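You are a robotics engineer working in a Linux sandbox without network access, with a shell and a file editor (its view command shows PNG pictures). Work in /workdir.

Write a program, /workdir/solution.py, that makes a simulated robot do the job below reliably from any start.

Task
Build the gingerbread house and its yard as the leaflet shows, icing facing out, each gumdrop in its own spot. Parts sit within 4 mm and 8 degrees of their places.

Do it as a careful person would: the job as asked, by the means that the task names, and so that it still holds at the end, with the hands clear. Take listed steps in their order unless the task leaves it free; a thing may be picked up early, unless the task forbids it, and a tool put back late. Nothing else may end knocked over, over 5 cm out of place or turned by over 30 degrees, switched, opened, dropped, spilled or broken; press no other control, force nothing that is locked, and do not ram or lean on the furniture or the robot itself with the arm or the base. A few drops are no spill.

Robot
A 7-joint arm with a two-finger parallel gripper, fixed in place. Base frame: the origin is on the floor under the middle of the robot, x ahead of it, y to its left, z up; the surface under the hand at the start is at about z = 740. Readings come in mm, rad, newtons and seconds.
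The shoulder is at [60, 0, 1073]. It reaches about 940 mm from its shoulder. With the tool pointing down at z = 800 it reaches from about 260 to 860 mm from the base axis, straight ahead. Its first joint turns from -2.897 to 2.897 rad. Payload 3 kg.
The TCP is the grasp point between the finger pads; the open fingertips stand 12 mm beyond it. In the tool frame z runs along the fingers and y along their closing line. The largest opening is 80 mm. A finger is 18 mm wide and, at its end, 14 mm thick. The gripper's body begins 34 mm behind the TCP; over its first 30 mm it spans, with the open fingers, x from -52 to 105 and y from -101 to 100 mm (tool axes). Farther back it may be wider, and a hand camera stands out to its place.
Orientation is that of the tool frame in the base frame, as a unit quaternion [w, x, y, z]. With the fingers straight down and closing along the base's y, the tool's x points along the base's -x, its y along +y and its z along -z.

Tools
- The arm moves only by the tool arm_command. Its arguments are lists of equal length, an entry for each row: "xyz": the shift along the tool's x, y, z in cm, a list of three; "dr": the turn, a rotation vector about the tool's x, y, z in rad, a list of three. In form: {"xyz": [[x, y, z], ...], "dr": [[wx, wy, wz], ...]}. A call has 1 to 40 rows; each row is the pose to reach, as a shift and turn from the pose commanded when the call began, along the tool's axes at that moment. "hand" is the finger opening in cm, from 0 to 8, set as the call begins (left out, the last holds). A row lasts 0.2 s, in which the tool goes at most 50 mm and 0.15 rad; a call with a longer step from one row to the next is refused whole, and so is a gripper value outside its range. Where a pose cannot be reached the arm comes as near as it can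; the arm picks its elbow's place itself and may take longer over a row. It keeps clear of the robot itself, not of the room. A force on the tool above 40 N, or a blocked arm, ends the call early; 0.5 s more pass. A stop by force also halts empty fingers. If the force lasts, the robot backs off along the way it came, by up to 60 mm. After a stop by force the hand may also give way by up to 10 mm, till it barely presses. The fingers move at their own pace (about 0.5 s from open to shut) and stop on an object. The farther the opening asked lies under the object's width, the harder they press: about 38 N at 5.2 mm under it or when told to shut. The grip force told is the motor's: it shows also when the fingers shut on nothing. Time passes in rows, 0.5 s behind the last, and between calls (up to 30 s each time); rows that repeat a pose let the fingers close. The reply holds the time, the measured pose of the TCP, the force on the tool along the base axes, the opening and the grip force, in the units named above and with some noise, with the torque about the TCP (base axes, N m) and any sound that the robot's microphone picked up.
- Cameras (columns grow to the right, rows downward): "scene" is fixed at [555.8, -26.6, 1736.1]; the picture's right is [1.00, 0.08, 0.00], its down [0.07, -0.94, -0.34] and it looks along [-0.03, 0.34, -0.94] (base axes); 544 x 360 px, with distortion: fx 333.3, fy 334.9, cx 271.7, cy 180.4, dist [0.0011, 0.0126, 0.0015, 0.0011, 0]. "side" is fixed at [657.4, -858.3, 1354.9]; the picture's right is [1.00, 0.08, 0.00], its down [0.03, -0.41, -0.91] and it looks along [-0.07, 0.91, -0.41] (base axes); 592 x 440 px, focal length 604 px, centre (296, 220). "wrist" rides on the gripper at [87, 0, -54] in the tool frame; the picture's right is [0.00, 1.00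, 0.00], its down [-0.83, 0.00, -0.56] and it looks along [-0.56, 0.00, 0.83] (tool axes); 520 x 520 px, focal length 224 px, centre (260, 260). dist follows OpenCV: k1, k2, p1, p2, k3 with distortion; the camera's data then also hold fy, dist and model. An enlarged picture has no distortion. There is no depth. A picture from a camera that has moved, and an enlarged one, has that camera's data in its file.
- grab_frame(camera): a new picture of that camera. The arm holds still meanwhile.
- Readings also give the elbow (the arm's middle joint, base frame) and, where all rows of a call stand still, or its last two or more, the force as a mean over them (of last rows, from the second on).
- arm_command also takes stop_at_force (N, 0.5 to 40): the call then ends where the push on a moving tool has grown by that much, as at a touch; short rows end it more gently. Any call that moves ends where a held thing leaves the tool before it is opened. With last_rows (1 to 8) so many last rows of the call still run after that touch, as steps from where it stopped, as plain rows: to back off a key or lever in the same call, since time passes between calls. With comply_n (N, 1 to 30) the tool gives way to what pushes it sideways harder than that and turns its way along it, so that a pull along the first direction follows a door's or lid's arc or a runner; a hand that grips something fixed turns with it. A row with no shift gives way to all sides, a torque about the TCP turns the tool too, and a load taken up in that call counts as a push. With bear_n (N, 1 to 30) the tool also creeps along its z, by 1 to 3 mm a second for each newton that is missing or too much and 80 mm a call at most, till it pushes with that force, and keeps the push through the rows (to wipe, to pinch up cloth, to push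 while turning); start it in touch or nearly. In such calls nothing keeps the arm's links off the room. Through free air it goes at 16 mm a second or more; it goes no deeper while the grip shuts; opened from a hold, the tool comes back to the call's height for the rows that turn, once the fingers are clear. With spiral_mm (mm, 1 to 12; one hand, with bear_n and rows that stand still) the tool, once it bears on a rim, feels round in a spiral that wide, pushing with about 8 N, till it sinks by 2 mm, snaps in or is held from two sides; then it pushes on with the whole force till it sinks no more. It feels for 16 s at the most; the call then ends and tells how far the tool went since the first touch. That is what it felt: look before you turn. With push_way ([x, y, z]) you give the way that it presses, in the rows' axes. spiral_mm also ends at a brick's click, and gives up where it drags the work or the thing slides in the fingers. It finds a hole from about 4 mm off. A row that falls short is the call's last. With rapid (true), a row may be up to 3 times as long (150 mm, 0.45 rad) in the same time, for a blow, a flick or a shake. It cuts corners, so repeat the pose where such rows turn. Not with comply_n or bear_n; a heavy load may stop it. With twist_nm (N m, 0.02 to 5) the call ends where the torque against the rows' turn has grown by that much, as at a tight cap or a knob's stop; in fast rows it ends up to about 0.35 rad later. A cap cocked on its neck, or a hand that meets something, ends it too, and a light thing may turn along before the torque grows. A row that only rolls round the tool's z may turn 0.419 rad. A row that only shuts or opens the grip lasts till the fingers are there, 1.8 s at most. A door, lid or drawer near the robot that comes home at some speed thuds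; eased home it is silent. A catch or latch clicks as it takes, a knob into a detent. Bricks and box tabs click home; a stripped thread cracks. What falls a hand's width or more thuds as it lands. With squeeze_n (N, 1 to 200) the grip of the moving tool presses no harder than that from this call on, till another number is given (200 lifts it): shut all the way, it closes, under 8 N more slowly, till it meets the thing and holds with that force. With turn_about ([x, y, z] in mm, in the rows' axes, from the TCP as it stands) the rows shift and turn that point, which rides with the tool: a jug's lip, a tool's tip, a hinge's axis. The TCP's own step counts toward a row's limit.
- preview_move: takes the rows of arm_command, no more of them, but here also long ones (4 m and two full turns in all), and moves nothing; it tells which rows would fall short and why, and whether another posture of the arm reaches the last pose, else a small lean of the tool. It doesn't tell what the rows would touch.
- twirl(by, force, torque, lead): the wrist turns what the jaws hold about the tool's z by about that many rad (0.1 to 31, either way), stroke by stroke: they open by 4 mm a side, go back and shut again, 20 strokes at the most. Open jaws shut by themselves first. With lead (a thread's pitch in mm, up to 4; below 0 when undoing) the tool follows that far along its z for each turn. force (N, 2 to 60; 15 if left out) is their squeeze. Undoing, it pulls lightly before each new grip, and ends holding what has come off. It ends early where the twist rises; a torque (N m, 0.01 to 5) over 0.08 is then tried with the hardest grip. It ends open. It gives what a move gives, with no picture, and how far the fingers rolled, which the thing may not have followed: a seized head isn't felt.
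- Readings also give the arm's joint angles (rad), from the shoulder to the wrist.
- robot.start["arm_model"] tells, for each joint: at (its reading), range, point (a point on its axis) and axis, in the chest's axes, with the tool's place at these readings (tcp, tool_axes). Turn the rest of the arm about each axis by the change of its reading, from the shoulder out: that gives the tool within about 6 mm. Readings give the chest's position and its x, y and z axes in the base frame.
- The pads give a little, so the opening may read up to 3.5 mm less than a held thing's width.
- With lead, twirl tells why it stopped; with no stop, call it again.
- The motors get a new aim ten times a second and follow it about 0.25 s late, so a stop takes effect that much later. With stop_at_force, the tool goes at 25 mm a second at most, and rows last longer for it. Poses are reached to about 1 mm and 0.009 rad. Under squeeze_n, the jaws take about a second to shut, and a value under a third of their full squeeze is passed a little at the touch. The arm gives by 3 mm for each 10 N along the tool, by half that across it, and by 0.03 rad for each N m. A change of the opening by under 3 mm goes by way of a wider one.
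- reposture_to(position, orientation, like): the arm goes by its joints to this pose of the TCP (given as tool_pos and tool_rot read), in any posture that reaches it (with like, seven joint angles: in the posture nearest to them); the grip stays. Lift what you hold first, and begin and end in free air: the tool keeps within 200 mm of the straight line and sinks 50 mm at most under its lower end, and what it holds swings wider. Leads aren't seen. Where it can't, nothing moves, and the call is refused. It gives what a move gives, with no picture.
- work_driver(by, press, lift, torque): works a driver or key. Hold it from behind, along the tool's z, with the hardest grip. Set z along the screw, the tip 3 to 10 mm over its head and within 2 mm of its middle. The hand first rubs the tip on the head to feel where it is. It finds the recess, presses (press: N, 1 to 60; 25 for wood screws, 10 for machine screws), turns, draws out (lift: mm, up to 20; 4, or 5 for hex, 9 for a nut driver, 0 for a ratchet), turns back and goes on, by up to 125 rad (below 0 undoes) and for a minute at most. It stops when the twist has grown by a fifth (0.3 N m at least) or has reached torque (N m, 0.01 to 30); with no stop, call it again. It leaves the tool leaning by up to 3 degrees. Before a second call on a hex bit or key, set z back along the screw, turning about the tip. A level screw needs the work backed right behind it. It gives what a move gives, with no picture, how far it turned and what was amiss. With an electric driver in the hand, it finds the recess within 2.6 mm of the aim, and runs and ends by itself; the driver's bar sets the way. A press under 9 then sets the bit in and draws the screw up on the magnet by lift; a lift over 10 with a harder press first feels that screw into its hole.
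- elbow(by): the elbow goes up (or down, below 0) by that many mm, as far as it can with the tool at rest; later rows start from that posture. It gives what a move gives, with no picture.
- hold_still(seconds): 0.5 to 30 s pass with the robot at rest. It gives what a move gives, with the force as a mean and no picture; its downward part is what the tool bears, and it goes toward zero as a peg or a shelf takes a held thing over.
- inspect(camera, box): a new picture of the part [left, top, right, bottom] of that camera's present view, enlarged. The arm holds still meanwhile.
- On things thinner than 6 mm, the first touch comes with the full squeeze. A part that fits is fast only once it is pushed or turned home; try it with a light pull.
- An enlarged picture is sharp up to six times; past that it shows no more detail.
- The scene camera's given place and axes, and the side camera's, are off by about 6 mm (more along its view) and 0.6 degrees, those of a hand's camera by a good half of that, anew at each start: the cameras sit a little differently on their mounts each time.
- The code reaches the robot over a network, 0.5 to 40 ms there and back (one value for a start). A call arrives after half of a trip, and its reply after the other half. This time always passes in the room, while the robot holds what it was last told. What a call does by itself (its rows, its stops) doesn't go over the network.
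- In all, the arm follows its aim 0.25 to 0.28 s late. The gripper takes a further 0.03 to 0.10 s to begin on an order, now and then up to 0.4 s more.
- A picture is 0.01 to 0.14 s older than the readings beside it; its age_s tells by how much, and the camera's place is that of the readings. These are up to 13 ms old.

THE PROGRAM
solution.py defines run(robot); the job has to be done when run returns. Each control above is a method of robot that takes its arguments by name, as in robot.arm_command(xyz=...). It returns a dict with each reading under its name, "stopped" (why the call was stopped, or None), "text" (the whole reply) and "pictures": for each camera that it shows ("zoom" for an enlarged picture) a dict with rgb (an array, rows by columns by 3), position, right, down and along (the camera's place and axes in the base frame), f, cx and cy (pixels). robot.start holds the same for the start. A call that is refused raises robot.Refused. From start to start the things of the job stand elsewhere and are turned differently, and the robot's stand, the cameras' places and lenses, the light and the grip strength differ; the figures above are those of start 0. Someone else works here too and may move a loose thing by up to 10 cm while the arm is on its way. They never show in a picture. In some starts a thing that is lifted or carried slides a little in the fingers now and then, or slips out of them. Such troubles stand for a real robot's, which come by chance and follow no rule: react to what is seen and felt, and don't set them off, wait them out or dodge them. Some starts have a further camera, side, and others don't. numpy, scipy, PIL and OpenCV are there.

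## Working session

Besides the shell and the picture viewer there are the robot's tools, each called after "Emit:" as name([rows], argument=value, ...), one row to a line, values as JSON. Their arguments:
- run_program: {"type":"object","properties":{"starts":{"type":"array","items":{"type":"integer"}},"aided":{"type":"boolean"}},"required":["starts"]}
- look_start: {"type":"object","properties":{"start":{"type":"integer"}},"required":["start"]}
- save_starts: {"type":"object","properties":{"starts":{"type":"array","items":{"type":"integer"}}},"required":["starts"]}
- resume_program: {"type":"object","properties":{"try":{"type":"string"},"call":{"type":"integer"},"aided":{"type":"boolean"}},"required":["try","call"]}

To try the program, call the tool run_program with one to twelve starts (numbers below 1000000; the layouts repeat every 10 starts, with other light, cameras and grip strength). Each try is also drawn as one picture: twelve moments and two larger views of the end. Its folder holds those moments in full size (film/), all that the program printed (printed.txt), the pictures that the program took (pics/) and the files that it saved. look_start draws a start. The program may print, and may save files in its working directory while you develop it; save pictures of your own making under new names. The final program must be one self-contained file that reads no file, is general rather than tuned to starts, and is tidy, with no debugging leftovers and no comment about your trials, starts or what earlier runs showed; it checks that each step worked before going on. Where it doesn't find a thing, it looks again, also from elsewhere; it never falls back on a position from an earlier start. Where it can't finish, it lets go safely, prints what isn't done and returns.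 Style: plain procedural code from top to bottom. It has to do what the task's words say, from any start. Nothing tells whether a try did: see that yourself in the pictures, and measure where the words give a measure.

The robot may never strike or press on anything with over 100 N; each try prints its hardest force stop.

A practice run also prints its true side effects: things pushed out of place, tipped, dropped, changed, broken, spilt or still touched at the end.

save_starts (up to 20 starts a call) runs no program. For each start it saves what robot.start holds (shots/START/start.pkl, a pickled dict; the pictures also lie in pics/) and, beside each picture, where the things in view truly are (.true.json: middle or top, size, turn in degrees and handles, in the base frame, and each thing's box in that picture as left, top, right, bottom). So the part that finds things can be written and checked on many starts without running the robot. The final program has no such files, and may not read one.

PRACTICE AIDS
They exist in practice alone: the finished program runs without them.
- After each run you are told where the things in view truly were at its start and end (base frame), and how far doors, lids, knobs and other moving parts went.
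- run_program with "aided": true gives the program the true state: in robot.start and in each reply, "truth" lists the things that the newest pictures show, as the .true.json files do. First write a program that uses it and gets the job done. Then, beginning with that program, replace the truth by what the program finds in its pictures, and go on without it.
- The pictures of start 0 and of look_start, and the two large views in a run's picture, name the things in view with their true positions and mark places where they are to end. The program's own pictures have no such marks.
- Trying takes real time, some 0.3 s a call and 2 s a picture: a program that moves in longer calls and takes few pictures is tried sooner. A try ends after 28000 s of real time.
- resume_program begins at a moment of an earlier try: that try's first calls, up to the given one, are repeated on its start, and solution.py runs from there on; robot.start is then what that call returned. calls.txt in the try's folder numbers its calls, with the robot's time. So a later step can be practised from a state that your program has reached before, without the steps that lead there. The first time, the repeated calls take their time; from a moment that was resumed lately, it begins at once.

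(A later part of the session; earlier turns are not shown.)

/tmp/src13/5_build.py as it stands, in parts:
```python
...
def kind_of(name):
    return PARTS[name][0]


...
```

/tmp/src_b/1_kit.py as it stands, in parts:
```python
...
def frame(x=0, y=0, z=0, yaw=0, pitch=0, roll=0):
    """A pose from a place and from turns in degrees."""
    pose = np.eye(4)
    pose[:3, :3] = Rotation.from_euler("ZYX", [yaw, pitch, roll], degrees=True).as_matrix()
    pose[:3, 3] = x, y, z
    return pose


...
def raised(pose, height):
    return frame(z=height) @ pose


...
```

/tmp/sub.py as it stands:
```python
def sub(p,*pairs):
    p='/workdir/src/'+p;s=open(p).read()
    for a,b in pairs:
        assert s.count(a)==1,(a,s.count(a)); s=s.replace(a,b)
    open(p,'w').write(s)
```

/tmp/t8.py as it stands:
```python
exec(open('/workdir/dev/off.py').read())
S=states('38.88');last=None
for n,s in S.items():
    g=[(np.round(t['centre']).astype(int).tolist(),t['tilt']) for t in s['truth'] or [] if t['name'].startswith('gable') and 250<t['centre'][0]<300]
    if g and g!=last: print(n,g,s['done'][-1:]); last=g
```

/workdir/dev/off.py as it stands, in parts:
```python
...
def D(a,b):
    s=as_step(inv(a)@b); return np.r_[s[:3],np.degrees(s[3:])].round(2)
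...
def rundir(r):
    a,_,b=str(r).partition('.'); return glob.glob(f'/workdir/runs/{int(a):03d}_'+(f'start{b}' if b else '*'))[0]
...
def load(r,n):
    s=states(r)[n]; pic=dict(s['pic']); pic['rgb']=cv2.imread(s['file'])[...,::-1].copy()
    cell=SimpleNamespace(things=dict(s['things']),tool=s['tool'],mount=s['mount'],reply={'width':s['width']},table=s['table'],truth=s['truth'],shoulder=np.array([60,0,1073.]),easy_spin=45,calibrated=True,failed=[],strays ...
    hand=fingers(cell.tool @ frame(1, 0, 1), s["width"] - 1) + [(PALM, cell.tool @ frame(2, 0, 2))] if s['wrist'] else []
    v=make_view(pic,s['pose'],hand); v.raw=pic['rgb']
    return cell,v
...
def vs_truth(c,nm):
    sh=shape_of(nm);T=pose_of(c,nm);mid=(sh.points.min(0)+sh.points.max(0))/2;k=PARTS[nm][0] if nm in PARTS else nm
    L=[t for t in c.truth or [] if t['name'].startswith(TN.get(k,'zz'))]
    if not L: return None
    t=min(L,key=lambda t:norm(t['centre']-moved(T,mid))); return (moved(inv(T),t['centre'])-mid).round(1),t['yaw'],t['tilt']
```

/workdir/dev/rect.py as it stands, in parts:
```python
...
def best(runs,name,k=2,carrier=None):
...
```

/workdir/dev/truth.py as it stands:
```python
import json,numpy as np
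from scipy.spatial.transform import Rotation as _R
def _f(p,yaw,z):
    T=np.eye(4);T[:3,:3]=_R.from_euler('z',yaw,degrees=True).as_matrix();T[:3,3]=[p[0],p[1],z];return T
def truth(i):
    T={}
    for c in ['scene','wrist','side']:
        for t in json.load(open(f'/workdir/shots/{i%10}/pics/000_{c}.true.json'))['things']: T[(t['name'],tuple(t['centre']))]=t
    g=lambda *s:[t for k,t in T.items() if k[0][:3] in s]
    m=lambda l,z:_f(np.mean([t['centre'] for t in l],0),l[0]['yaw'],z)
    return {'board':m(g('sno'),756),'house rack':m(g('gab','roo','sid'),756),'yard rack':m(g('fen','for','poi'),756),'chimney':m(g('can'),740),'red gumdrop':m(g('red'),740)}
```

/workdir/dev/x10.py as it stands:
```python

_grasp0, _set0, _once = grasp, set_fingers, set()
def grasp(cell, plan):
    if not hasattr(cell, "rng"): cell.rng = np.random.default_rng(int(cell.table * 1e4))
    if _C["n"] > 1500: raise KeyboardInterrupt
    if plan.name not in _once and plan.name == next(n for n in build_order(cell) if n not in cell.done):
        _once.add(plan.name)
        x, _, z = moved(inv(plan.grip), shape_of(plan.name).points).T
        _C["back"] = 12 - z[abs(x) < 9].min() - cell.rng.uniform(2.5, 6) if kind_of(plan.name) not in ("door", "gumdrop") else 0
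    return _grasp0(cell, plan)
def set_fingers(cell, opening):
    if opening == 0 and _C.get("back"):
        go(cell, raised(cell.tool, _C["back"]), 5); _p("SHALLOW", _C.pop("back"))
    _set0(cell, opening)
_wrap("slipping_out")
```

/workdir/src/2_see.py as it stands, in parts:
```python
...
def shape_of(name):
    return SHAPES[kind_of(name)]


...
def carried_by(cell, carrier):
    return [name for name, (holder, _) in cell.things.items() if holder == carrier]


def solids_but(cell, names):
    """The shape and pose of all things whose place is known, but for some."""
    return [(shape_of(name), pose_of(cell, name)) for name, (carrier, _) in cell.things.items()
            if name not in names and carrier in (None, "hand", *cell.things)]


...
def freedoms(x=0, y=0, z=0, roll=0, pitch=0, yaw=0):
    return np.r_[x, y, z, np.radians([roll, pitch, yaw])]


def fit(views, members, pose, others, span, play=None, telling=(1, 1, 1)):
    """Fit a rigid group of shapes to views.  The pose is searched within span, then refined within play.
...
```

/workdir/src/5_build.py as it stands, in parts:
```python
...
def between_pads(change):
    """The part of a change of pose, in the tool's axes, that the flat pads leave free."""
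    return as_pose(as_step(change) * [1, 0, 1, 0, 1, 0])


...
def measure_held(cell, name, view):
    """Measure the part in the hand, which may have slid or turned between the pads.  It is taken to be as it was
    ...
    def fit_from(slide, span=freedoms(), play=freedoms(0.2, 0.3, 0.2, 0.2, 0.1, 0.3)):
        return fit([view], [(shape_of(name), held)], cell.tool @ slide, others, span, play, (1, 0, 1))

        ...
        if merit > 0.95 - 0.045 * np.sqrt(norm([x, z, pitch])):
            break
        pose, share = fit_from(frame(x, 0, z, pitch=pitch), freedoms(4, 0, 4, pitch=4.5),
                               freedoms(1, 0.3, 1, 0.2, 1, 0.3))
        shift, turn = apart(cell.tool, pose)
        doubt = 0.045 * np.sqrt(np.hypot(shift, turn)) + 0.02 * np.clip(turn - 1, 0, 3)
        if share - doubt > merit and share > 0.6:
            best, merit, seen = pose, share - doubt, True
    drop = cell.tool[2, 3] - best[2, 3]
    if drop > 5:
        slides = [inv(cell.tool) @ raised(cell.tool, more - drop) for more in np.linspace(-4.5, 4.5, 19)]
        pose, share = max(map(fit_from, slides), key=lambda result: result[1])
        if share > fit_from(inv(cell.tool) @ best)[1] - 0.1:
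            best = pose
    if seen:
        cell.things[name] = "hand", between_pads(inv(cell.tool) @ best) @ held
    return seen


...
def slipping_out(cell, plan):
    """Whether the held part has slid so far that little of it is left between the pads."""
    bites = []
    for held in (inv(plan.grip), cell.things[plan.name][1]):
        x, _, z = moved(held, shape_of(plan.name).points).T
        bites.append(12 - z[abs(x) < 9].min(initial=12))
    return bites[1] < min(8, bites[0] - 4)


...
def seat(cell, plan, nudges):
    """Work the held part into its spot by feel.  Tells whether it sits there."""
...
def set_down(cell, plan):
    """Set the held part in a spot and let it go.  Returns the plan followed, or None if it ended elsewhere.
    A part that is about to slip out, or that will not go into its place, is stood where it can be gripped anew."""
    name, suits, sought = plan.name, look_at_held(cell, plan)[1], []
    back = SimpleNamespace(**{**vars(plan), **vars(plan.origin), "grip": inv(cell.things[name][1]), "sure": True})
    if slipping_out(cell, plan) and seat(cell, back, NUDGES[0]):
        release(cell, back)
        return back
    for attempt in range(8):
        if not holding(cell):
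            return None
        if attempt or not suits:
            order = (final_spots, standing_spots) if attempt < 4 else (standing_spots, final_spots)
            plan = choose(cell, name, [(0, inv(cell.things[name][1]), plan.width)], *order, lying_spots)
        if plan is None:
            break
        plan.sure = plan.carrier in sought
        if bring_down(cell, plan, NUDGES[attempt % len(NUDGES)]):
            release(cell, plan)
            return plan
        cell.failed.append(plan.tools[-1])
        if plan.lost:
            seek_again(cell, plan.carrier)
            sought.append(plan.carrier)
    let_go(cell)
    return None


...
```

```bash
cd /workdir && cat > /tmp/t10.py <<'E'
import re,sys
for r in sys.argv[1:]:
    o=''
    for l in open(f'/workdir/runs/{r}/log.txt'):
        n=l.split()[0]
        if '>pick' in l: o+=f"\n{n} {l.split('>pick')[1].strip()}:"
        for k,t in (('SHALLOW','SH'),('<slipping_out True','slip'),('<seat True','ok'),('<seat False','NO'),('left the tool','FELL'),('>let_go','letgo'),('>find_stray','find'),('>look_over','LOOK'),('passed 40','FORCE'+n),('40 N','FORCE'+n)):
            if k in l: o+=' '+t
    print(r,' | '.join(x for x in o.split('\n') if not x.endswith(': ok')))
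E
python3 /tmp/t10.py 042_start83 042_start88 042_start86; grep STOP runs/042_start86/log.txt | sed 's/.*STOP//' | sed 's/[0-9.]\+/N/g' | sort | uniq -c; sed -i "s/38.88/42.88/" /tmp/t8.py; python3 /tmp/t8.py
```

```text
042_start83  | 36 back gable: SH slip ok find | 91 front gable: SH NO NO NO NO NO NO NO NO letgo find LOOK | 460 left wall: SH slip ok find | 527 right wall: SH slip ok find | 709 left roof: SH slip NO ok find letgo
042_start88  | 36 back gable: SH slip ok find | 90 front gable: SH slip NO FELL find LOOK | 191 left wall: SH slip ok find | 250 right wall: SH slip ok find | 440 left roof: SH slip NO ok | 494 right roof: SH slip NO NO ok | 553 chimney: SH slip ok find | 597 forked tree: SH slip ok find | 650 pointed tree: SH slip ok find | 706 left stick: SH NO NO NO NO NO NO NO NO letgo find LOOK find | 1055 left roof: letgo
042_start86  | 36 back gable: SH ok | 98 front gable: SH NO NO NO NO NO letgo find LOOK | 331 left wall: SH slip ok find | 393 right wall: SH slip ok find | 601 right roof: SH slip NO ok | 663 left roof: SH slip NO ok | 702 chimney: SH slip ok find | 748 forked tree: SH slip ok find | 801 pointed tree: SH slip ok find | 874 left stick: SH NO NO NO NO NO NO NO NO letgo find LOOK | 1119 right stick: SH slip ok find | 1151 right stick: NO NO ok find | 1231 left fence: SH FORCE1238 FORCE1239 FORCE1240 find FORCE1241 FORCE1243 FORCE1245 FORCE1247 FORCE1250 FORCE1252 FORCE1253 FORCE1254 FORCE1255 FORCE1257 FORCE1260 FORCE1263 FORCE1264 FORCE1265 FORCE1266 FORCE1267 FORCE1268 FORCE1269 ok FORCE1270 FORCE1271 | 1272 right fence: FORCE1274 FORCE1276 FORCE1277 FORCE1278 FORCE1279 SH FORCE1280 FORCE1281 FORCE1282 find FORCE1283 FORCE1285 FORCE1287 FORCE1289 FORCE1292 FORCE1294 FORCE1295 FORCE1296 FORCE1297 FORCE1299 FORCE1302 FORCE1305 FORCE1306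 FORCE1307 FORCE1308 FORCE1309 FORCE1310 FORCE1311 ok FORCE1312 FORCE1313 LOOK FORCE1315 FORCE1317 FORCE1319 FORCE1321
      1  stopped in row N: the force on the tool changed by as much as was asked; the commanded pose now lies on the r T[ N  -N -N] N [stopped in row N: the force on the tool changed by as much as was asked; the commanded pose now lies on the row's line, as far along as the tool got]
      1  stopped in row N: the force on the tool changed by as much as was asked; the commanded pose now lies on the r T[ N -N  N] N [stopped in row N: the force on the tool changed by as much as was asked; the commanded pose now lies on the row's line, as far along as the tool got]
      1  stopped in row N: the force on the tool changed by as much as was asked; the commanded pose now lies on the r T[ N -N -N] N [stopped in row N: the force on the tool changed by as much as was asked; the commanded pose now lies on the row's line, as far along as the tool got]
      4  stopped in row N: the force on the tool changed by as much as was asked; the commanded pose now lies on the ro  [stopped in row N: the force on the tool changed by as much as was asked; the commanded pose now lies on the row's line, as far along as the tool got]
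      1  stopped in row N: the force on the tool changed by as much as was asked; the commanded pose now lies on the ro T[  N    N -N] N [stopped in row N: the force on the tool changed by as much as was asked; the commanded pose now lies on the row's line, as far along as the tool got]
      1  stopped in row N: the force on the tool changed by as much as was asked; the commanded pose now lies on the ro T[  N   -N -N ] N [stopped in row N: the force on the tool changed by as much as was asked; the commanded pose now lies on the row's line, as far along as the tool got]
      1  stopped in row N: the force on the tool changed by as much as was asked; the commanded pose now lies on the ro T[  N   N  -N] N [stopped in row N: the force on the tool changed by as much as was asked; the commanded pose now lies on the row's line, as far along as the tool got]
      1  stopped in row N: the force on the tool changed by as much as was asked; the commanded pose now lies on the ro T[  N   N -N] N [stopped in row N: the force on the tool changed by as much as was asked; the commanded pose now lies on the row's line, as far along as the tool got]
      1  stopped in row N: the force on the tool changed by as much as was asked; the commanded pose now lies on the ro T[  N  -N  -N] N [stopped in row N: the force on the tool changed by as much as was asked; the commanded pose now lies on the row's line, as far along as the tool got]
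      6  stopped in row N: the force on the tool changed by as much as was asked; the commanded pose now lies on the ro T[  N  -N -N] N [stopped in row N: the force on the tool changed by as much as was asked; the commanded pose now lies on the row's line, as far along as the tool got]
      1  stopped in row N: the force on the tool changed by as much as was asked; the commanded pose now lies on the ro T[ -N   N  -N] N [stopped in row N: the force on the tool changed by as much as was asked; the commanded pose now lies on the row's line, as far along as the tool got]
      2  stopped in row N: the force on the tool changed by as much as was asked; the commanded pose now lies on the ro T[ -N   N -N] N [stopped in row N: the force on the tool changed by as much as was asked; the commanded pose now lies on the row's line, as far along as the tool got]
      2  stopped in row N: the force on the tool changed by as much as was asked; the commanded pose now lies on the ro T[ -N  -N -N] N [stopped in row N: the force on the tool changed by as much as was asked; the commanded pose now lies on the row's line, as far along as the tool got]
      1  stopped in row N: the force on the tool changed by as much as was asked; the commanded pose now lies on the ro T[ N   N -N ] N [stopped in row N: the force on the tool changed by as much as was asked; the commanded pose now lies on the row's line, as far along as the tool got]
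      1  stopped in row N: the force on the tool changed by as much as was asked; the commanded pose now lies on the ro T[ N  -N  -N] N [stopped in row N: the force on the tool changed by as much as was asked; the commanded pose now lies on the row's line, as far along as the tool got]
      1  stopped in row N: the force on the tool changed by as much as was asked; the commanded pose now lies on the ro T[ N  -N  N ] N [stopped in row N: the force on the tool changed by as much as was asked; the commanded pose now lies on the row's line, as far along as the tool got]
      2  stopped in row N: the force on the tool changed by as much as was asked; the commanded pose now lies on the ro T[ N  -N -N] N [stopped in row N: the force on the tool changed by as much as was asked; the commanded pose now lies on the row's line, as far along as the tool got]
     13  stopped in row N: the force on the tool changed by as much as was asked; the commanded pose now lies on the ro T[ N  N -N] N [stopped in row N: the force on the tool changed by as much as was asked; the commanded pose now lies on the row's line, as far along as the tool got]
      1  stopped in row N: the force on the tool changed by as much as was asked; the commanded pose now lies on the ro T[ N -N  -N] N [stopped in row N: the force on the tool changed by as much as was asked; the commanded pose now lies on the row's line, as far along as the tool got]
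      1  stopped in row N: the force on the tool changed by as much as was asked; the commanded pose now lies on the ro T[ N -N -N ] N [stopped in row N: the force on the tool changed by as much as was asked; the commanded pose now lies on the row's line, as far along as the tool got]
      9  stopped in row N: the force on the tool changed by as much as was asked; the commanded pose now lies on the ro T[ N -N -N] N [stopped in row N: the force on the tool changed by as much as was asked; the commanded pose now lies on the row's line, as far along as the tool got]
      1  stopped in row N: the force on the tool changed by as much as was asked; the commanded pose now lies on the ro T[-N   N -N] N [stopped in row N: the force on the tool changed by as much as was asked; the commanded pose now lies on the row's line, as far along as the tool got]
      2  stopped in row N: the force on the tool changed by as much as was asked; the commanded pose now lies on the ro T[-N  -N -N] N [stopped in row N: the force on the tool changed by as much as was asked; the commanded pose now lies on the row's line, as far along as the tool got]
      2  stopped in row N: the force on the tool changed by as much as was asked; the commanded pose now lies on the ro T[-N  N  -N] N [stopped in row N: the force on the tool changed by as much as was asked; the commanded pose now lies on the row's line, as far along as the tool got]
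      3  stopped in row N: the force on the tool changed by as much as was asked; the commanded pose now lies on the ro T[-N  N  N] N [stopped in row N: the force on the tool changed by as much as was asked; the commanded pose now lies on the row's line, as far along as the tool got]
      1  stopped in row N: the force on the tool changed by as much as was asked; the commanded pose now lies on the ro T[-N  N -N ] N [stopped in row N: the force on the tool changed by as much as was asked; the commanded pose now lies on the row's line, as far along as the tool got]
      9  stopped in row N: the force on the tool changed by as much as was asked; the commanded pose now lies on the ro T[-N  N -N] N [stopped in row N: the force on the tool changed by as much as was asked; the commanded pose now lies on the row's line, as far along as the tool got]
      1  stopped in row N: the force on the tool changed by as much as was asked; the commanded pose now lies on the ro T[-N  N -N] N [stops so far: N, the hardest at N N] [stopped in row N: the force on the tool changed by as much as was asked; the commanded pose now lies on the row's line, as far along as the tool got]
      1  stopped in row N: the force on the tool changed by as much as was asked; the commanded pose now lies on the ro T[-N -N   N] N [stopped in row N: the force on the tool changed by as much as was asked; the commanded pose now lies on the row's line, as far along as the tool got]
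      2  stopped in row N: the force on the tool changed by as much as was asked; the commanded pose now lies on the ro T[-N -N  -N] N [stopped in row N: the force on the tool changed by as much as was asked; the commanded pose now lies on the row's line, as far along as the tool got]
      1  stopped in row N: the force on the tool changed by as much as was asked; the commanded pose now lies on the ro T[-N -N  N] N [stopped in row N: the force on the tool changed by as much as was asked; the commanded pose now lies on the row's line, as far along as the tool got]
      1  stopped in row N: the force on the tool changed by as much as was asked; the commanded pose now lies on the ro T[-N -N -N ] N [stopped in row N: the force on the tool changed by as much as was asked; the commanded pose now lies on the row's line, as far along as the tool got]
     10  stopped in row N: the force on the tool changed by as much as was asked; the commanded pose now lies on the ro T[-N -N -N] N [stopped in row N: the force on the tool changed by as much as was asked; the commanded pose now lies on the row's line, as far along as the tool got]
      1  stopped in row N: the force on the tool changed by as much as was asked; the commanded pose now lies on the ro T[-N -N -N] N [stops so far: N, the hardest at N N] [stopped in row N: the force on the tool changed by as much as was asked; the commanded pose now lies on the row's line, as far along as the tool got]
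      1  stopped in row N: the force on the tool changed by as much as was asked; the commanded pose now lies on the ro T[N N  N] N [stopped in row N: the force on the tool changed by as much as was asked; the commanded pose now lies on the row's line, as far along as the tool got]
      2  stopped in row N: the force on the tool changed by as much as was asked; the commanded pose now lies on the ro T[N N N] N [stopped in row N: the force on the tool changed by as much as was asked; the commanded pose now lies on the row's line, as far along as the tool got]
      1  stopped in row N: the force on the tool passed its limit at N N (the readings are from after the stop); the c  [mean force: [-N, N, N]] [stops so far: N, the hardest at N N] [stopped in row N: the force on the tool passed its limit at N N (the readings are from after the stop); the commanded pose is now the measured one]
76 [([279, 539, 849], 0)] []
79 [([278, 539, 825], 0)] []
90 [([279, 539, 803], 0)] []
548 [([277, 539, 803], 3)] ['left roof']
553 [([276, 538, 803], 3)] ['left roof']
```

```bash
cd /workdir && f(){ python3 lg.py $1 $2 $3 | grep -v "fit \|settle\|slipping" | cut -c1-110; }; f 42.83 99 112; echo; f 42.83 716 742; echo; f 42.88 713 726; echo; f 42.86 1236 1239;  echo; f 42.86 106 110
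```

```text
99 . 10 [386.0 425.3 926.3] F [-0.5 -0.3 -0.4] w 5.9 T[1.1 -0.4 -30.3] 0
99 >set_down front gable 
100 INHAND [4.91 0. 25.67 -0. -5.9 -0. ] best share 0.94 fits 206
101 <choose front gable cost 0.0 grip [-8. 0. 105.5 0. -6. 180. ] board 0.0 True
102 . 17 [498.8 167.2 907.4] F [0.7 0.3 0.3] w 5.9 T[0.3 0.4 -4.3] 6
103 INHAND [0.04 -0. 0.05 -0. -0.01 -0. ] best share 0.94 fits 4
105 . 8 [501.0 162.3 883.4] F [0.1 -0.5 -0.7] w 5.9 {s5} T[0.3 -0.4 -4.4] 6
106 INHAND [0.02 0. -0.05 0. 0.01 -0. ] best share 0.93 fits 4
108 . 3 [502.2 166.1 876.6] F [-1.2 -0.6 0.2] w 5.9 {s5} T[0.3 -0.7 -4.6] 6
111 . 5 [500.2 165.7 873.0] F [0.3 -0.3 0.6] w 5.9 {s5} STOP 3 T[0.7 0.1 -5. ] 6 
112 INHAND [0. 0. 0.15 0. -0.01 -0. ] best share 0.91 fits 4

716 . 2 [358.5 386.7 810.7] F [-0.5 -0.4 0.4] w 21.4 {s5}
717 . 6 [357.9 386.8 835.5] F [1.3 -0.3 0.6] w 21.4
717 SHALLOW 24.573791392494734
718 . 3 [357.8 386.7 835.5] F [-0.2 0.0 0.6] w 6.0 {h0.0} 
719 . 10 [357.9 389.6 895.3] F [-0.1 0.3 0.0] w 6.0 T[0.8 -0.4 -25.1] 0
719 >set_down left roof 
720 INHAND [0.36 0. 24.19 -0. 0.18 0. ] best share 0.87 fits 185
721 . 11 [358.6 384.8 855.9] F [0.2 0.4 0.0] w 6.0 {s5} T[0.7 -0.4 -0.5] 0
722 INHAND [0.01 0. -0.08 -0. 0.05 -0. ] best share 0.84 fits 17
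724 . 3 [357.5 388.2 851.0] F [-0.2 -0.5 0.1] w 6.0 {s5} T[0.1 -0.6 -0.7] 1
731 . 5 [358.8 386.7 845.4] F [0.1 0.7 0.2] w 6.0 {s5} STOP 3 T[0.8 -0.5 -0.1] 1 
732 INHAND [0.31 0. -0.01 0. 0.12 0. ] best share 0.86 fits 7
734 . 3 [358.7 386.8 850.0] F [0.0 0.0 0.0] w 6.0 T[0.5 -0.5 -0.7] 0
735 . 2 [358.7 386.7 849.9] F [-0.2 -1.0 -0.3] w 6.0 {s5} T[0.5 -0.5 -0.6] 0
737 . 5 [357.8 388.4 845.2] F [0.3 -0.7 0.7] w 6.0 {s5} STOP 3 T[0.2 -0.3 -0.9] 1 
738 INHAND [-0.48 0. 1.08 -0. -0.84 0. ] best share 0.88 fits 9
740 . 3 [357.8 387.3 852.0] F [-0.8 1.1 -0.1] w 6.0 T[1.3 -0.2 0.4] 1
741 . 2 [358.8 387.4 851.0] F [-0.2 0.2 -0.5] w 6.0 {s5} T[0.7 -0.2 0.4] 1

713 . 2 [596.6 433.3 794.4] F [-0.2 0.5 0.1] w 24.4 {s5}
714 . 6 [596.3 432.9 815.3] F [-0.3 0.2 0.6] w 24.4
714 SHALLOW 20.695802125355158
715 . 3 [596.3 432.9 815.2] F [-0.3 0.2 -0.4] w 8.2 {h0.0} 
716 . 10 [596.0 433.1 875.7] F [0.6 0.1 0.0] w 8.2 T[-0.6 0.3 -20.3] 0
716 >set_down left stick 
717 INHAND [-1.15 0. 12. 0. -5.33 -0. ] best share 0.94 fits 146
718 <choose left stick cost 0.0 grip [4.7 -2.7 48.8 150. -35.5 -180. ] board -90.0 True
719 . 18 [413.1 512.1 849.6] F [-0.7 0.1 0.0] w 8.2 T[1.7 -0.6 -10.8] 5
720 INHAND [-0.01 0. -0.04 -0. 0.03 -0. ] best share 0.9 fits 4
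722 . 7 [412.7 510.7 825.8] F [0.6 0.0 0.1] w 8.2 {s5} T[2.1 -1.2 -10. ] 5
723 INHAND [-0. 0. 0.04 0. -0.02 -0. ] best share 0.91 fits 4
725 . 3 [412.0 510.9 819.9] F [0.1 1.3 0.0] w 8.2 {s5} T[1.8 -1.4 -10.1] 5

1236 . 12 [619.1 21.3 773.5] F [0.4 -0.6 -0.1] w 74.1 {s5}
1237 . 6 [619.4 22.9 795.1] F [-0.4 0.2 0.0] w 74.1
1237 SHALLOW 21.086513985416865
1238 . 3 [619.6 23.5 798.3] F [0.2 0.2 0.8] w 0.2 {h0.0} STOP  1: the force on the tool passed its limit at 40
1239 . 3 [619.6 23.3 798.0] F [-0.5 -0.5 0.5] w 73.7 {h7.4}  [stops so far: 1 the hardest at 40 N]

106 . 3 [438.3 467.2 870.2] F [0.5 -0.5 -0.7] w 5.6 {h0.0} 
107 . 10 [438.9 468.3 930.3] F [0.5 -0.1 -0.5] w 5.6 T[-0.3 1.5 -34.5] 1
107 >set_down front gable 
108 INHAND [-1.46 0. 10.87 0. 0.99 0. ] best share 0.88 fits 212
109 . 4 [439.4 468.8 1032.7] F [0.4 0.2 0.1] w 5.6 T[0.4 1.7 -23.1] 1
110 . reposture_to [439.1 468.6 1030.1] F [-0.2 -0.2 -0.2] w 5.6 {'position': [438.89999999999986 468.29999999
```

```bash
cd /workdir && cat > /tmp/t11.py <<'E'
exec(open('/workdir/dev/off.py').read())
cases=[('41.88',45),('38.88',118),('38.84',144),('38.88',405),('25.68',44),('25.74',45),('37.82',45),('23.39',92),('23.39',315),('22.43',447),('22.35',122),('23.33',309),('37.80',117),('36.84',166)]
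for r in ('42.83','42.88','42.86'):
    L=open(rundir(r)+'/log.txt').read().split('\n')
    cases+=[(r,int(l.split()[0])+3) for l in L if 'SHALLOW' in l and int(l.split()[0])<1200]
for r,n in cases[int(sys.argv[1])::2]:
    c,v=load(r,n);nm=carried_by(c,'hand')[0];held=c.things[nm][1];c.gripped=held;others=solids_but(c,[nm])
    def ff(slide,span,play): return fit([v], [(shape_of(nm), held)], c.tool @ slide, others, span, play, (1, 0, 1))
    down=-c.tool[2,:3];o=[]
    for px in (.2,1):
        p,sh=max((ff(frame(*d*down),freedoms(),freedoms(px,.3,px,.2,.1,.3)) for d in np.arange(4,36,1)),key=lambda x:x[1])
        c.things[nm]='hand',between_pads(inv(c.tool)@p)@held; t1=vs_truth(c,nm); o+=[round(sh,2),t1 and t1[0][::2],'|']
    L=[l for l in open(rundir(r)+'/log.txt') if 'INHAND' in l and int(l.split()[0])==n][0]
    x=np.array(L.split('[')[1].split(']')[0].split(),float); c.things[nm]='hand',frame(x[0],0,x[2],pitch=x[4])@held; t2=vs_truth(c,nm)
    print(r,n,nm,*o,'was',L.split('share')[1][:5],t2 and t2[0][::2],x[[2,4]].round(),flush=True)
E
(OMP_NUM_THREADS=1 python3 /tmp/t11.py 0 > /tmp/a0 2>&1 &  OMP_NUM_THREADS=1 python3 /tmp/t11.py 1 > /tmp/a1 2>&1; wait); cat /tmp/a0 /tmp/a1 | sort -k4,4 -k1,1
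```

```text
42.88 562 chimney 0.89 [-0.1 -0.1] | 0.89 [-0.1 -0.2] | was  0.96 [-0.3 -0. ] [17. -0.]
42.86 713 chimney 0.96 [-0.6  0.6] | 0.96 [-0.6  0.6] | was  0.98 [-0.5  0.5] [18. -0.]
25.68 44 back gable 0.78 [0.8 0.1] | 0.9 [ 0.4 -0.1] | was  0.93 [ 0.5 -0.7] [19. -1.]
25.74 45 back gable 0.62 [-0.6 -1. ] | 0.85 [ 0.2 -0.7] | was  0.9  [ 0.3 -1.1] [ 9. -1.]
37.82 45 back gable 0.87 [-0.  -0.1] | 0.94 [ 0.2 -0.3] | was  0.95 [ 0.1 -1.6] [ 7. -2.]
41.88 45 back gable 0.84 [-0.6 -1.1] | 0.88 [-0.8 -1.1] | was  0.95 [-0.4 -3.7] [29. -4.]
42.83 100 front gable 0.71 [0.6 0. ] | 0.87 [-0.4 -0.7] | was  0.94 [ 0.1 -4.8] [26. -6.]
42.83 47 back gable 0.88 [ 0.1 -1.1] | 0.88 [ 0.2 -1.1] | was  0.93 [ 0.  -1.2] [30. -0.]
42.86 108 front gable 0.82 [-0.6 -1.4] | 0.82 [-0.6 -1.4] | was  0.88 [  0.2 -23.7] [11.  1.]
42.86 46 back gable 0.75 [ 0.6 -1.4] | 0.87 [ 0.3 -1.1] | was  0.87 [ 11.6 -12. ] [20.  1.]
42.88 100 front gable 0.75 [-0.6 -0.3] | 0.92 [ 0.2 -0.9] | was  0.94 [-0.1 -3.2] [31. -3.]
42.88 45 back gable 0.88 [ 0.2 -0.2] | 0.89 [ 0.2 -0.2] | was  0.94 [ 0.2 -0.2] [32. -0.]
23.33 309 right roof 0.68 [1.2 0.3] | 0.93 [-0.1 -0.1] | was  0.94 [-0.1 -0.1] [ 9. -0.]
23.39 315 left roof 0.83 [-0.2  0.4] | 0.84 [-0.3  0.4] | was  0.79 [-0.4  0.8] [11. -1.]
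38.88 405 right roof 0.92 [-0.4  0.1] | 0.92 [-0.5  0. ] | was  0.93 [-0.5  0.1] [ 9. -0.]
42.83 720 left roof 0.83 [ 0.4 -0.9] | 0.86 [ 0.  -0.9] | was  0.87 [ 0.4 -0.9] [24.  0.]
42.86 611 right roof 0.69 [0.7 0.4] | 0.91 [-0.1  0.1] | was  0.9  [-0.6 -1. ] [21. -1.]
42.86 673 left roof 0.92 [-0.5 -0.1] | 0.92 [-0.4  0. ] | was  0.93 [-0.5 -0. ] [12. -0.]
42.88 451 left roof 0.87 [0.4 0.2] | 0.88 [0.5 0.2] | was  0.9  [0.5 0.3] [23. -0.]
42.88 503 right roof 0.91 [ 0.2 -0.5] | 0.92 [ 0.1 -0.6] | was  0.93 [ 0.1 -0.5] [12.  0.]
42.86 1129 right stick 0.83 [1.  2.4] | 0.91 [1.4 3.4] | was  0.94 [0.6 0. ] [18. -2.]
42.86 885 left stick 0.94 [0.4 1.2] | 0.94 [0.3 0.9] | was  0.94 [  0. -13.] [ 10. -10.]
42.88 717 left stick 0.89 [-1.   2.5] | 0.89 [-1.1  2.9] | was  0.94 [ 1.5 -9.7] [12. -5.]
22.43 447 pointed tree 0.78 [-0.2 -0. ] | 0.84 [ 1.1 -1. ] | was  0.91 [-0.   0.3] [14.  1.]
42.86 758 forked tree 0.7 [-0.4 -0.3] | 0.71 [-0.7 -0.6] | was  0.79 [-0.6 -0.5] [24.  0.]
42.86 810 pointed tree 0.73 [ 0.3 -1. ] | 0.88 [-0.9 -2.4] | was  0.93 [-0.7 -1.9] [15.  0.]
42.88 606 forked tree 0.58 [-0.3  1. ] | 0.59 [ 0.3 -0.6] | was  0.65 [-0.3  1. ] [26.  0.]
42.88 659 pointed tree 0.89 [-0.2 -0.1] | 0.91 [-0.2 -0.1] | was  0.91 [-0.2 -0. ] [19.  0.]
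22.35 122 right wall 0.87 [0.8 0.3] | 0.88 [0.7 0.2] | was  0.9  [0.8 0.4] [12. -0.]
23.39 92 left wall 0.9 [-0.6 -0. ] | 0.91 [-0.6 -0. ] | was  0.89 [-0.6 -0.3] [16.  1.]
36.84 166 left wall 0.88 [ 0.2 -0.8] | 0.88 [ 0.2 -0.8] | was  0.88 [ 0.2 -0.8] [10.  0.]
37.80 117 right wall 0.72 [ 0.  -0.1] | 0.77 [ 1.1 -2.5] | was  0.78 [ 1.  -2.2] [ 9. -1.]
38.84 144 right wall 0.69 [-1.  -1.5] | 0.82 [-0.3 -1.2] | was  0.87 [-0.3 -0.9] [20. -1.]
38.88 118 right wall 0.87 [-0.  -0.3] | 0.87 [-0.  -0.3] | was  0.95 [-2.7 -1.9] [19.  1.]
42.83 470 left wall 0.9 [ 0.3 -1. ] | 0.91 [ 0.3 -1.1] | was  0.94 [ 0.3 -1. ] [19. -0.]
42.83 537 right wall 0.66 [-1.5 -0.2] | 0.9 [-0.4 -0.7] | was  0.91 [-0.4 -0.7] [18. -0.]
42.86 343 left wall 0.85 [-0.5 -1. ] | 0.91 [-0.2 -0.8] | was  0.93 [-0.3 -0.9] [16. -0.]
42.86 403 right wall 0.7 [0.6 0.2] | 0.89 [-0.2 -0.2] | was  0.93 [-0.2  0.1] [18. -1.]
42.88 201 left wall 0.86 [-0.1 -0.7] | 0.87 [-0.2 -0.9] | was  0.91 [-0.1 -0.7] [20. -0.]
42.88 259 right wall 0.83 [ 0.5 -0.5] | 0.84 [ 0.4 -0.5] | was  0.87 [ 0.6 -0.4] [18. -0.]
```

```bash
cd /workdir && cat > /tmp/e8.py <<'E'
exec(open('/tmp/sub.py').read())
sub('5_build.py',
('''    drop = cell.tool[2, 3] - best[2, 3]
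    if drop > 5:
        slides = [inv(cell.tool) @ raised(cell.tool, more - drop) for more in np.linspace(-4.5, 4.5, 19)]
        pose, share = max(map(fit_from, slides), key=lambda result: result[1])
''','''    if cell.tool[2, 3] - best[2, 3] > 5:
        fits = [fit_from(frame(*-drop * cell.tool[2, :3]), play=freedoms(1, 0.3, 1, 0.2, 0.1, 0.3))
                for drop in range(4, max(depth, 6))]
        pose, share = max(fits, key=lambda result: result[1])
'''),
('''    if slipping_out(cell, plan) and seat(''','''    if kind_of(name) != "roof" and slipping_out(cell, plan) and seat('''),
('''    A part that is about to slip out, or that will not go into its place, is stood where it can be gripped anew."""
''','''    A part that will not go into its place is stood where it can be gripped anew.  One that is about to slip out
    is put straight back, except for a roof, which has no chamfer to guide it into the rack."""
'''),
('min(8, bites[0] - 4)','min(7, bites[0] - 4)'))
E
python3 /tmp/e8.py; cat > /tmp/t12.py <<'E'
exec(open('/workdir/dev/off.py').read())
for r,n in [('14.3',162),('14.6',145),('14.9',142),('14.1',71),('14.1',76),('14.1',233),('42.83',100),('42.86',108),('42.86',46),('42.86',885),('42.88',717),('41.88',45),('38.88',118),('42.86',758)][int(sys.argv[1])::2]:
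    c,v=load(r,n);nm=carried_by(c,'hand')[0];held=c.things[nm][1];c.gripped=held
    measure_held(c,nm,v); print(r,n,nm,vs_truth(c,nm),D(np.eye(4),c.things[nm][1]@inv(held))[[0,2,4]],flush=True)
E
(OMP_NUM_THREADS=1 python3 /tmp/t12.py 0 &  OMP_NUM_THREADS=1 python3 /tmp/t12.py 1; wait); ./mk.sh dev/x10.py; python3 lg.py 42.88 536 552 | grep -v "fit board\|settle" | cut -c1-110;  python3 lg.py 42.88 1030 1056 | grep "fit roof.*\|fit gable\|locate\|find" | head -8 | cut -c1-110
```

```text
14.6 145 door (array([ 0.3, -3. ,  9.9]), -136.0, 1) [-0.01 14.   16.75]
14.3 162 door (array([  0.1, -27. ,  21.1]), -42.0, 2) [  8.06  32.71 -18.76]
14.9 142 door (array([-0., -0., 11.]), 147.0, 1) [-1.26 14.51 20.99]
14.1 76 front gable (array([ 1.7,  0.3, -5.2]), 102.0, 2) [2.89 8.98 4.92]
14.1 71 front gable (array([ 0.7,  1. , -8.5]), 101.0, 1) [ 1.66 27.37  0.03]
14.1 233 right wall (array([ 0. ,  0.2, -0.5]), -151.0, 1) [ 0.11 16.92 -0.  ]
42.83 100 front gable (array([-0.4, -0.4, -0.7]), -38.0, 0) [ 1.49 29.58  0.01]
42.86 108 front gable (array([-0.6,  1.5, -1.4]), -52.0, 1) [ 0.48 33.11  0.  ]
42.86 46 back gable (array([ 0.3,  0.8, -1.1]), -52.0, 1) [-6.16 29.16  0.03]
42.86 885 left stick (array([ 0.3, -0.3,  0.9]), -75.0, 0) [-10.47  18.99   0.02]
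42.88 717 left stick (array([-1.1,  0.6,  2.9]), -3.0, 0) [-12.22  19.8   -0.02]
38.88 118 right wall (array([-0. ,  0.5, -0.3]), 3.0, 0) [ 0.07 20.12  0.02]
41.88 45 back gable (array([-0.8, -0.7, -1.1]), 3.0, 0) [ 0.58 31.48  0.01]
42.86 758 forked tree (array([-0.7,  0.5, -0.6]), -75.0, 1) [-3.98 24.09  0.03]
1790 solution.py
536 <choose right roof cost 2.0 grip [-11.6 0. 88.6 0. -17.2 180. ] board 90.0 True
537 . 13 [335.4 557.4 927.6] F [0.1 1.2 -0.6] w 5.8 T[-4.5 -0.5 1.1] 32
538 INHAND [0.17 0. 0.09 0. 0.04 0. ] best share 0.92 fits 33
540 . 8 [334.7 556.4 901.3] F [0.7 -0.2 -0.5] w 5.8 {s5} T[-4.3 -1.4 1. ] 32
541 INHAND [-0.01 -0. 0.03 0. 0.03 0. ] best share 0.91 fits 49
545 . 6 [335.3 555.7 883.8] F [-0.5 -0.2 1.1] w 5.8 {s2.5} STOP 5 T[-4.6 -0.7 0.7] 33 
546 . 4 [334.9 555.8 884.2] F [0.7 0.2 0.1] w 5.8 {s2.5} STOP 2 T[-5.1 -1.1 1.3] 33 
547 . 5 [335.2 555.7 883.9] F [0.8 -0.2 1.0] w 5.8 {s2.5} STOP 3 T[-4.6 -0.7 0.7] 33 
548 INHAND [-0.06 0. -0.01 -0. 0.02 -0. ] best share 0.84 fits 63
550 . 3 [335.0 555.7 883.6] F [-0.3 0.3 -0.2] w 10.7 {h1.1} T[-2.1 1.1 -1.3] 31 
551 . 12 [345.5 541.4 910.2] F [0.6 1.0 0.7] w 10.7
552 . 6 [347.1 515.8 953.8] F [-0.3 0.8 0.9] w 10.7
1031 >locate left stick _ _ _
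1031 <locate [561.5 457.4 761. 57.4 0. 90. ]
1039 >locate left stick _ _ _
1039 <locate [561.4 458.2 760.5 57.2 -0. 89.4]
1039 <find_stray False
1047 fit gable 1 [0.4 -0.44 -0.15 3.19 -0.19 -0.27] share 0.67 
1047 fit gable 1 [-0.42 0.06 -0.81 -0.06 0.05 -0.63] share 0.72 
1047 fit roof 1 [-5.39 -0.22 -0.31 0.22 0.38 0.42] share 0.73 
```

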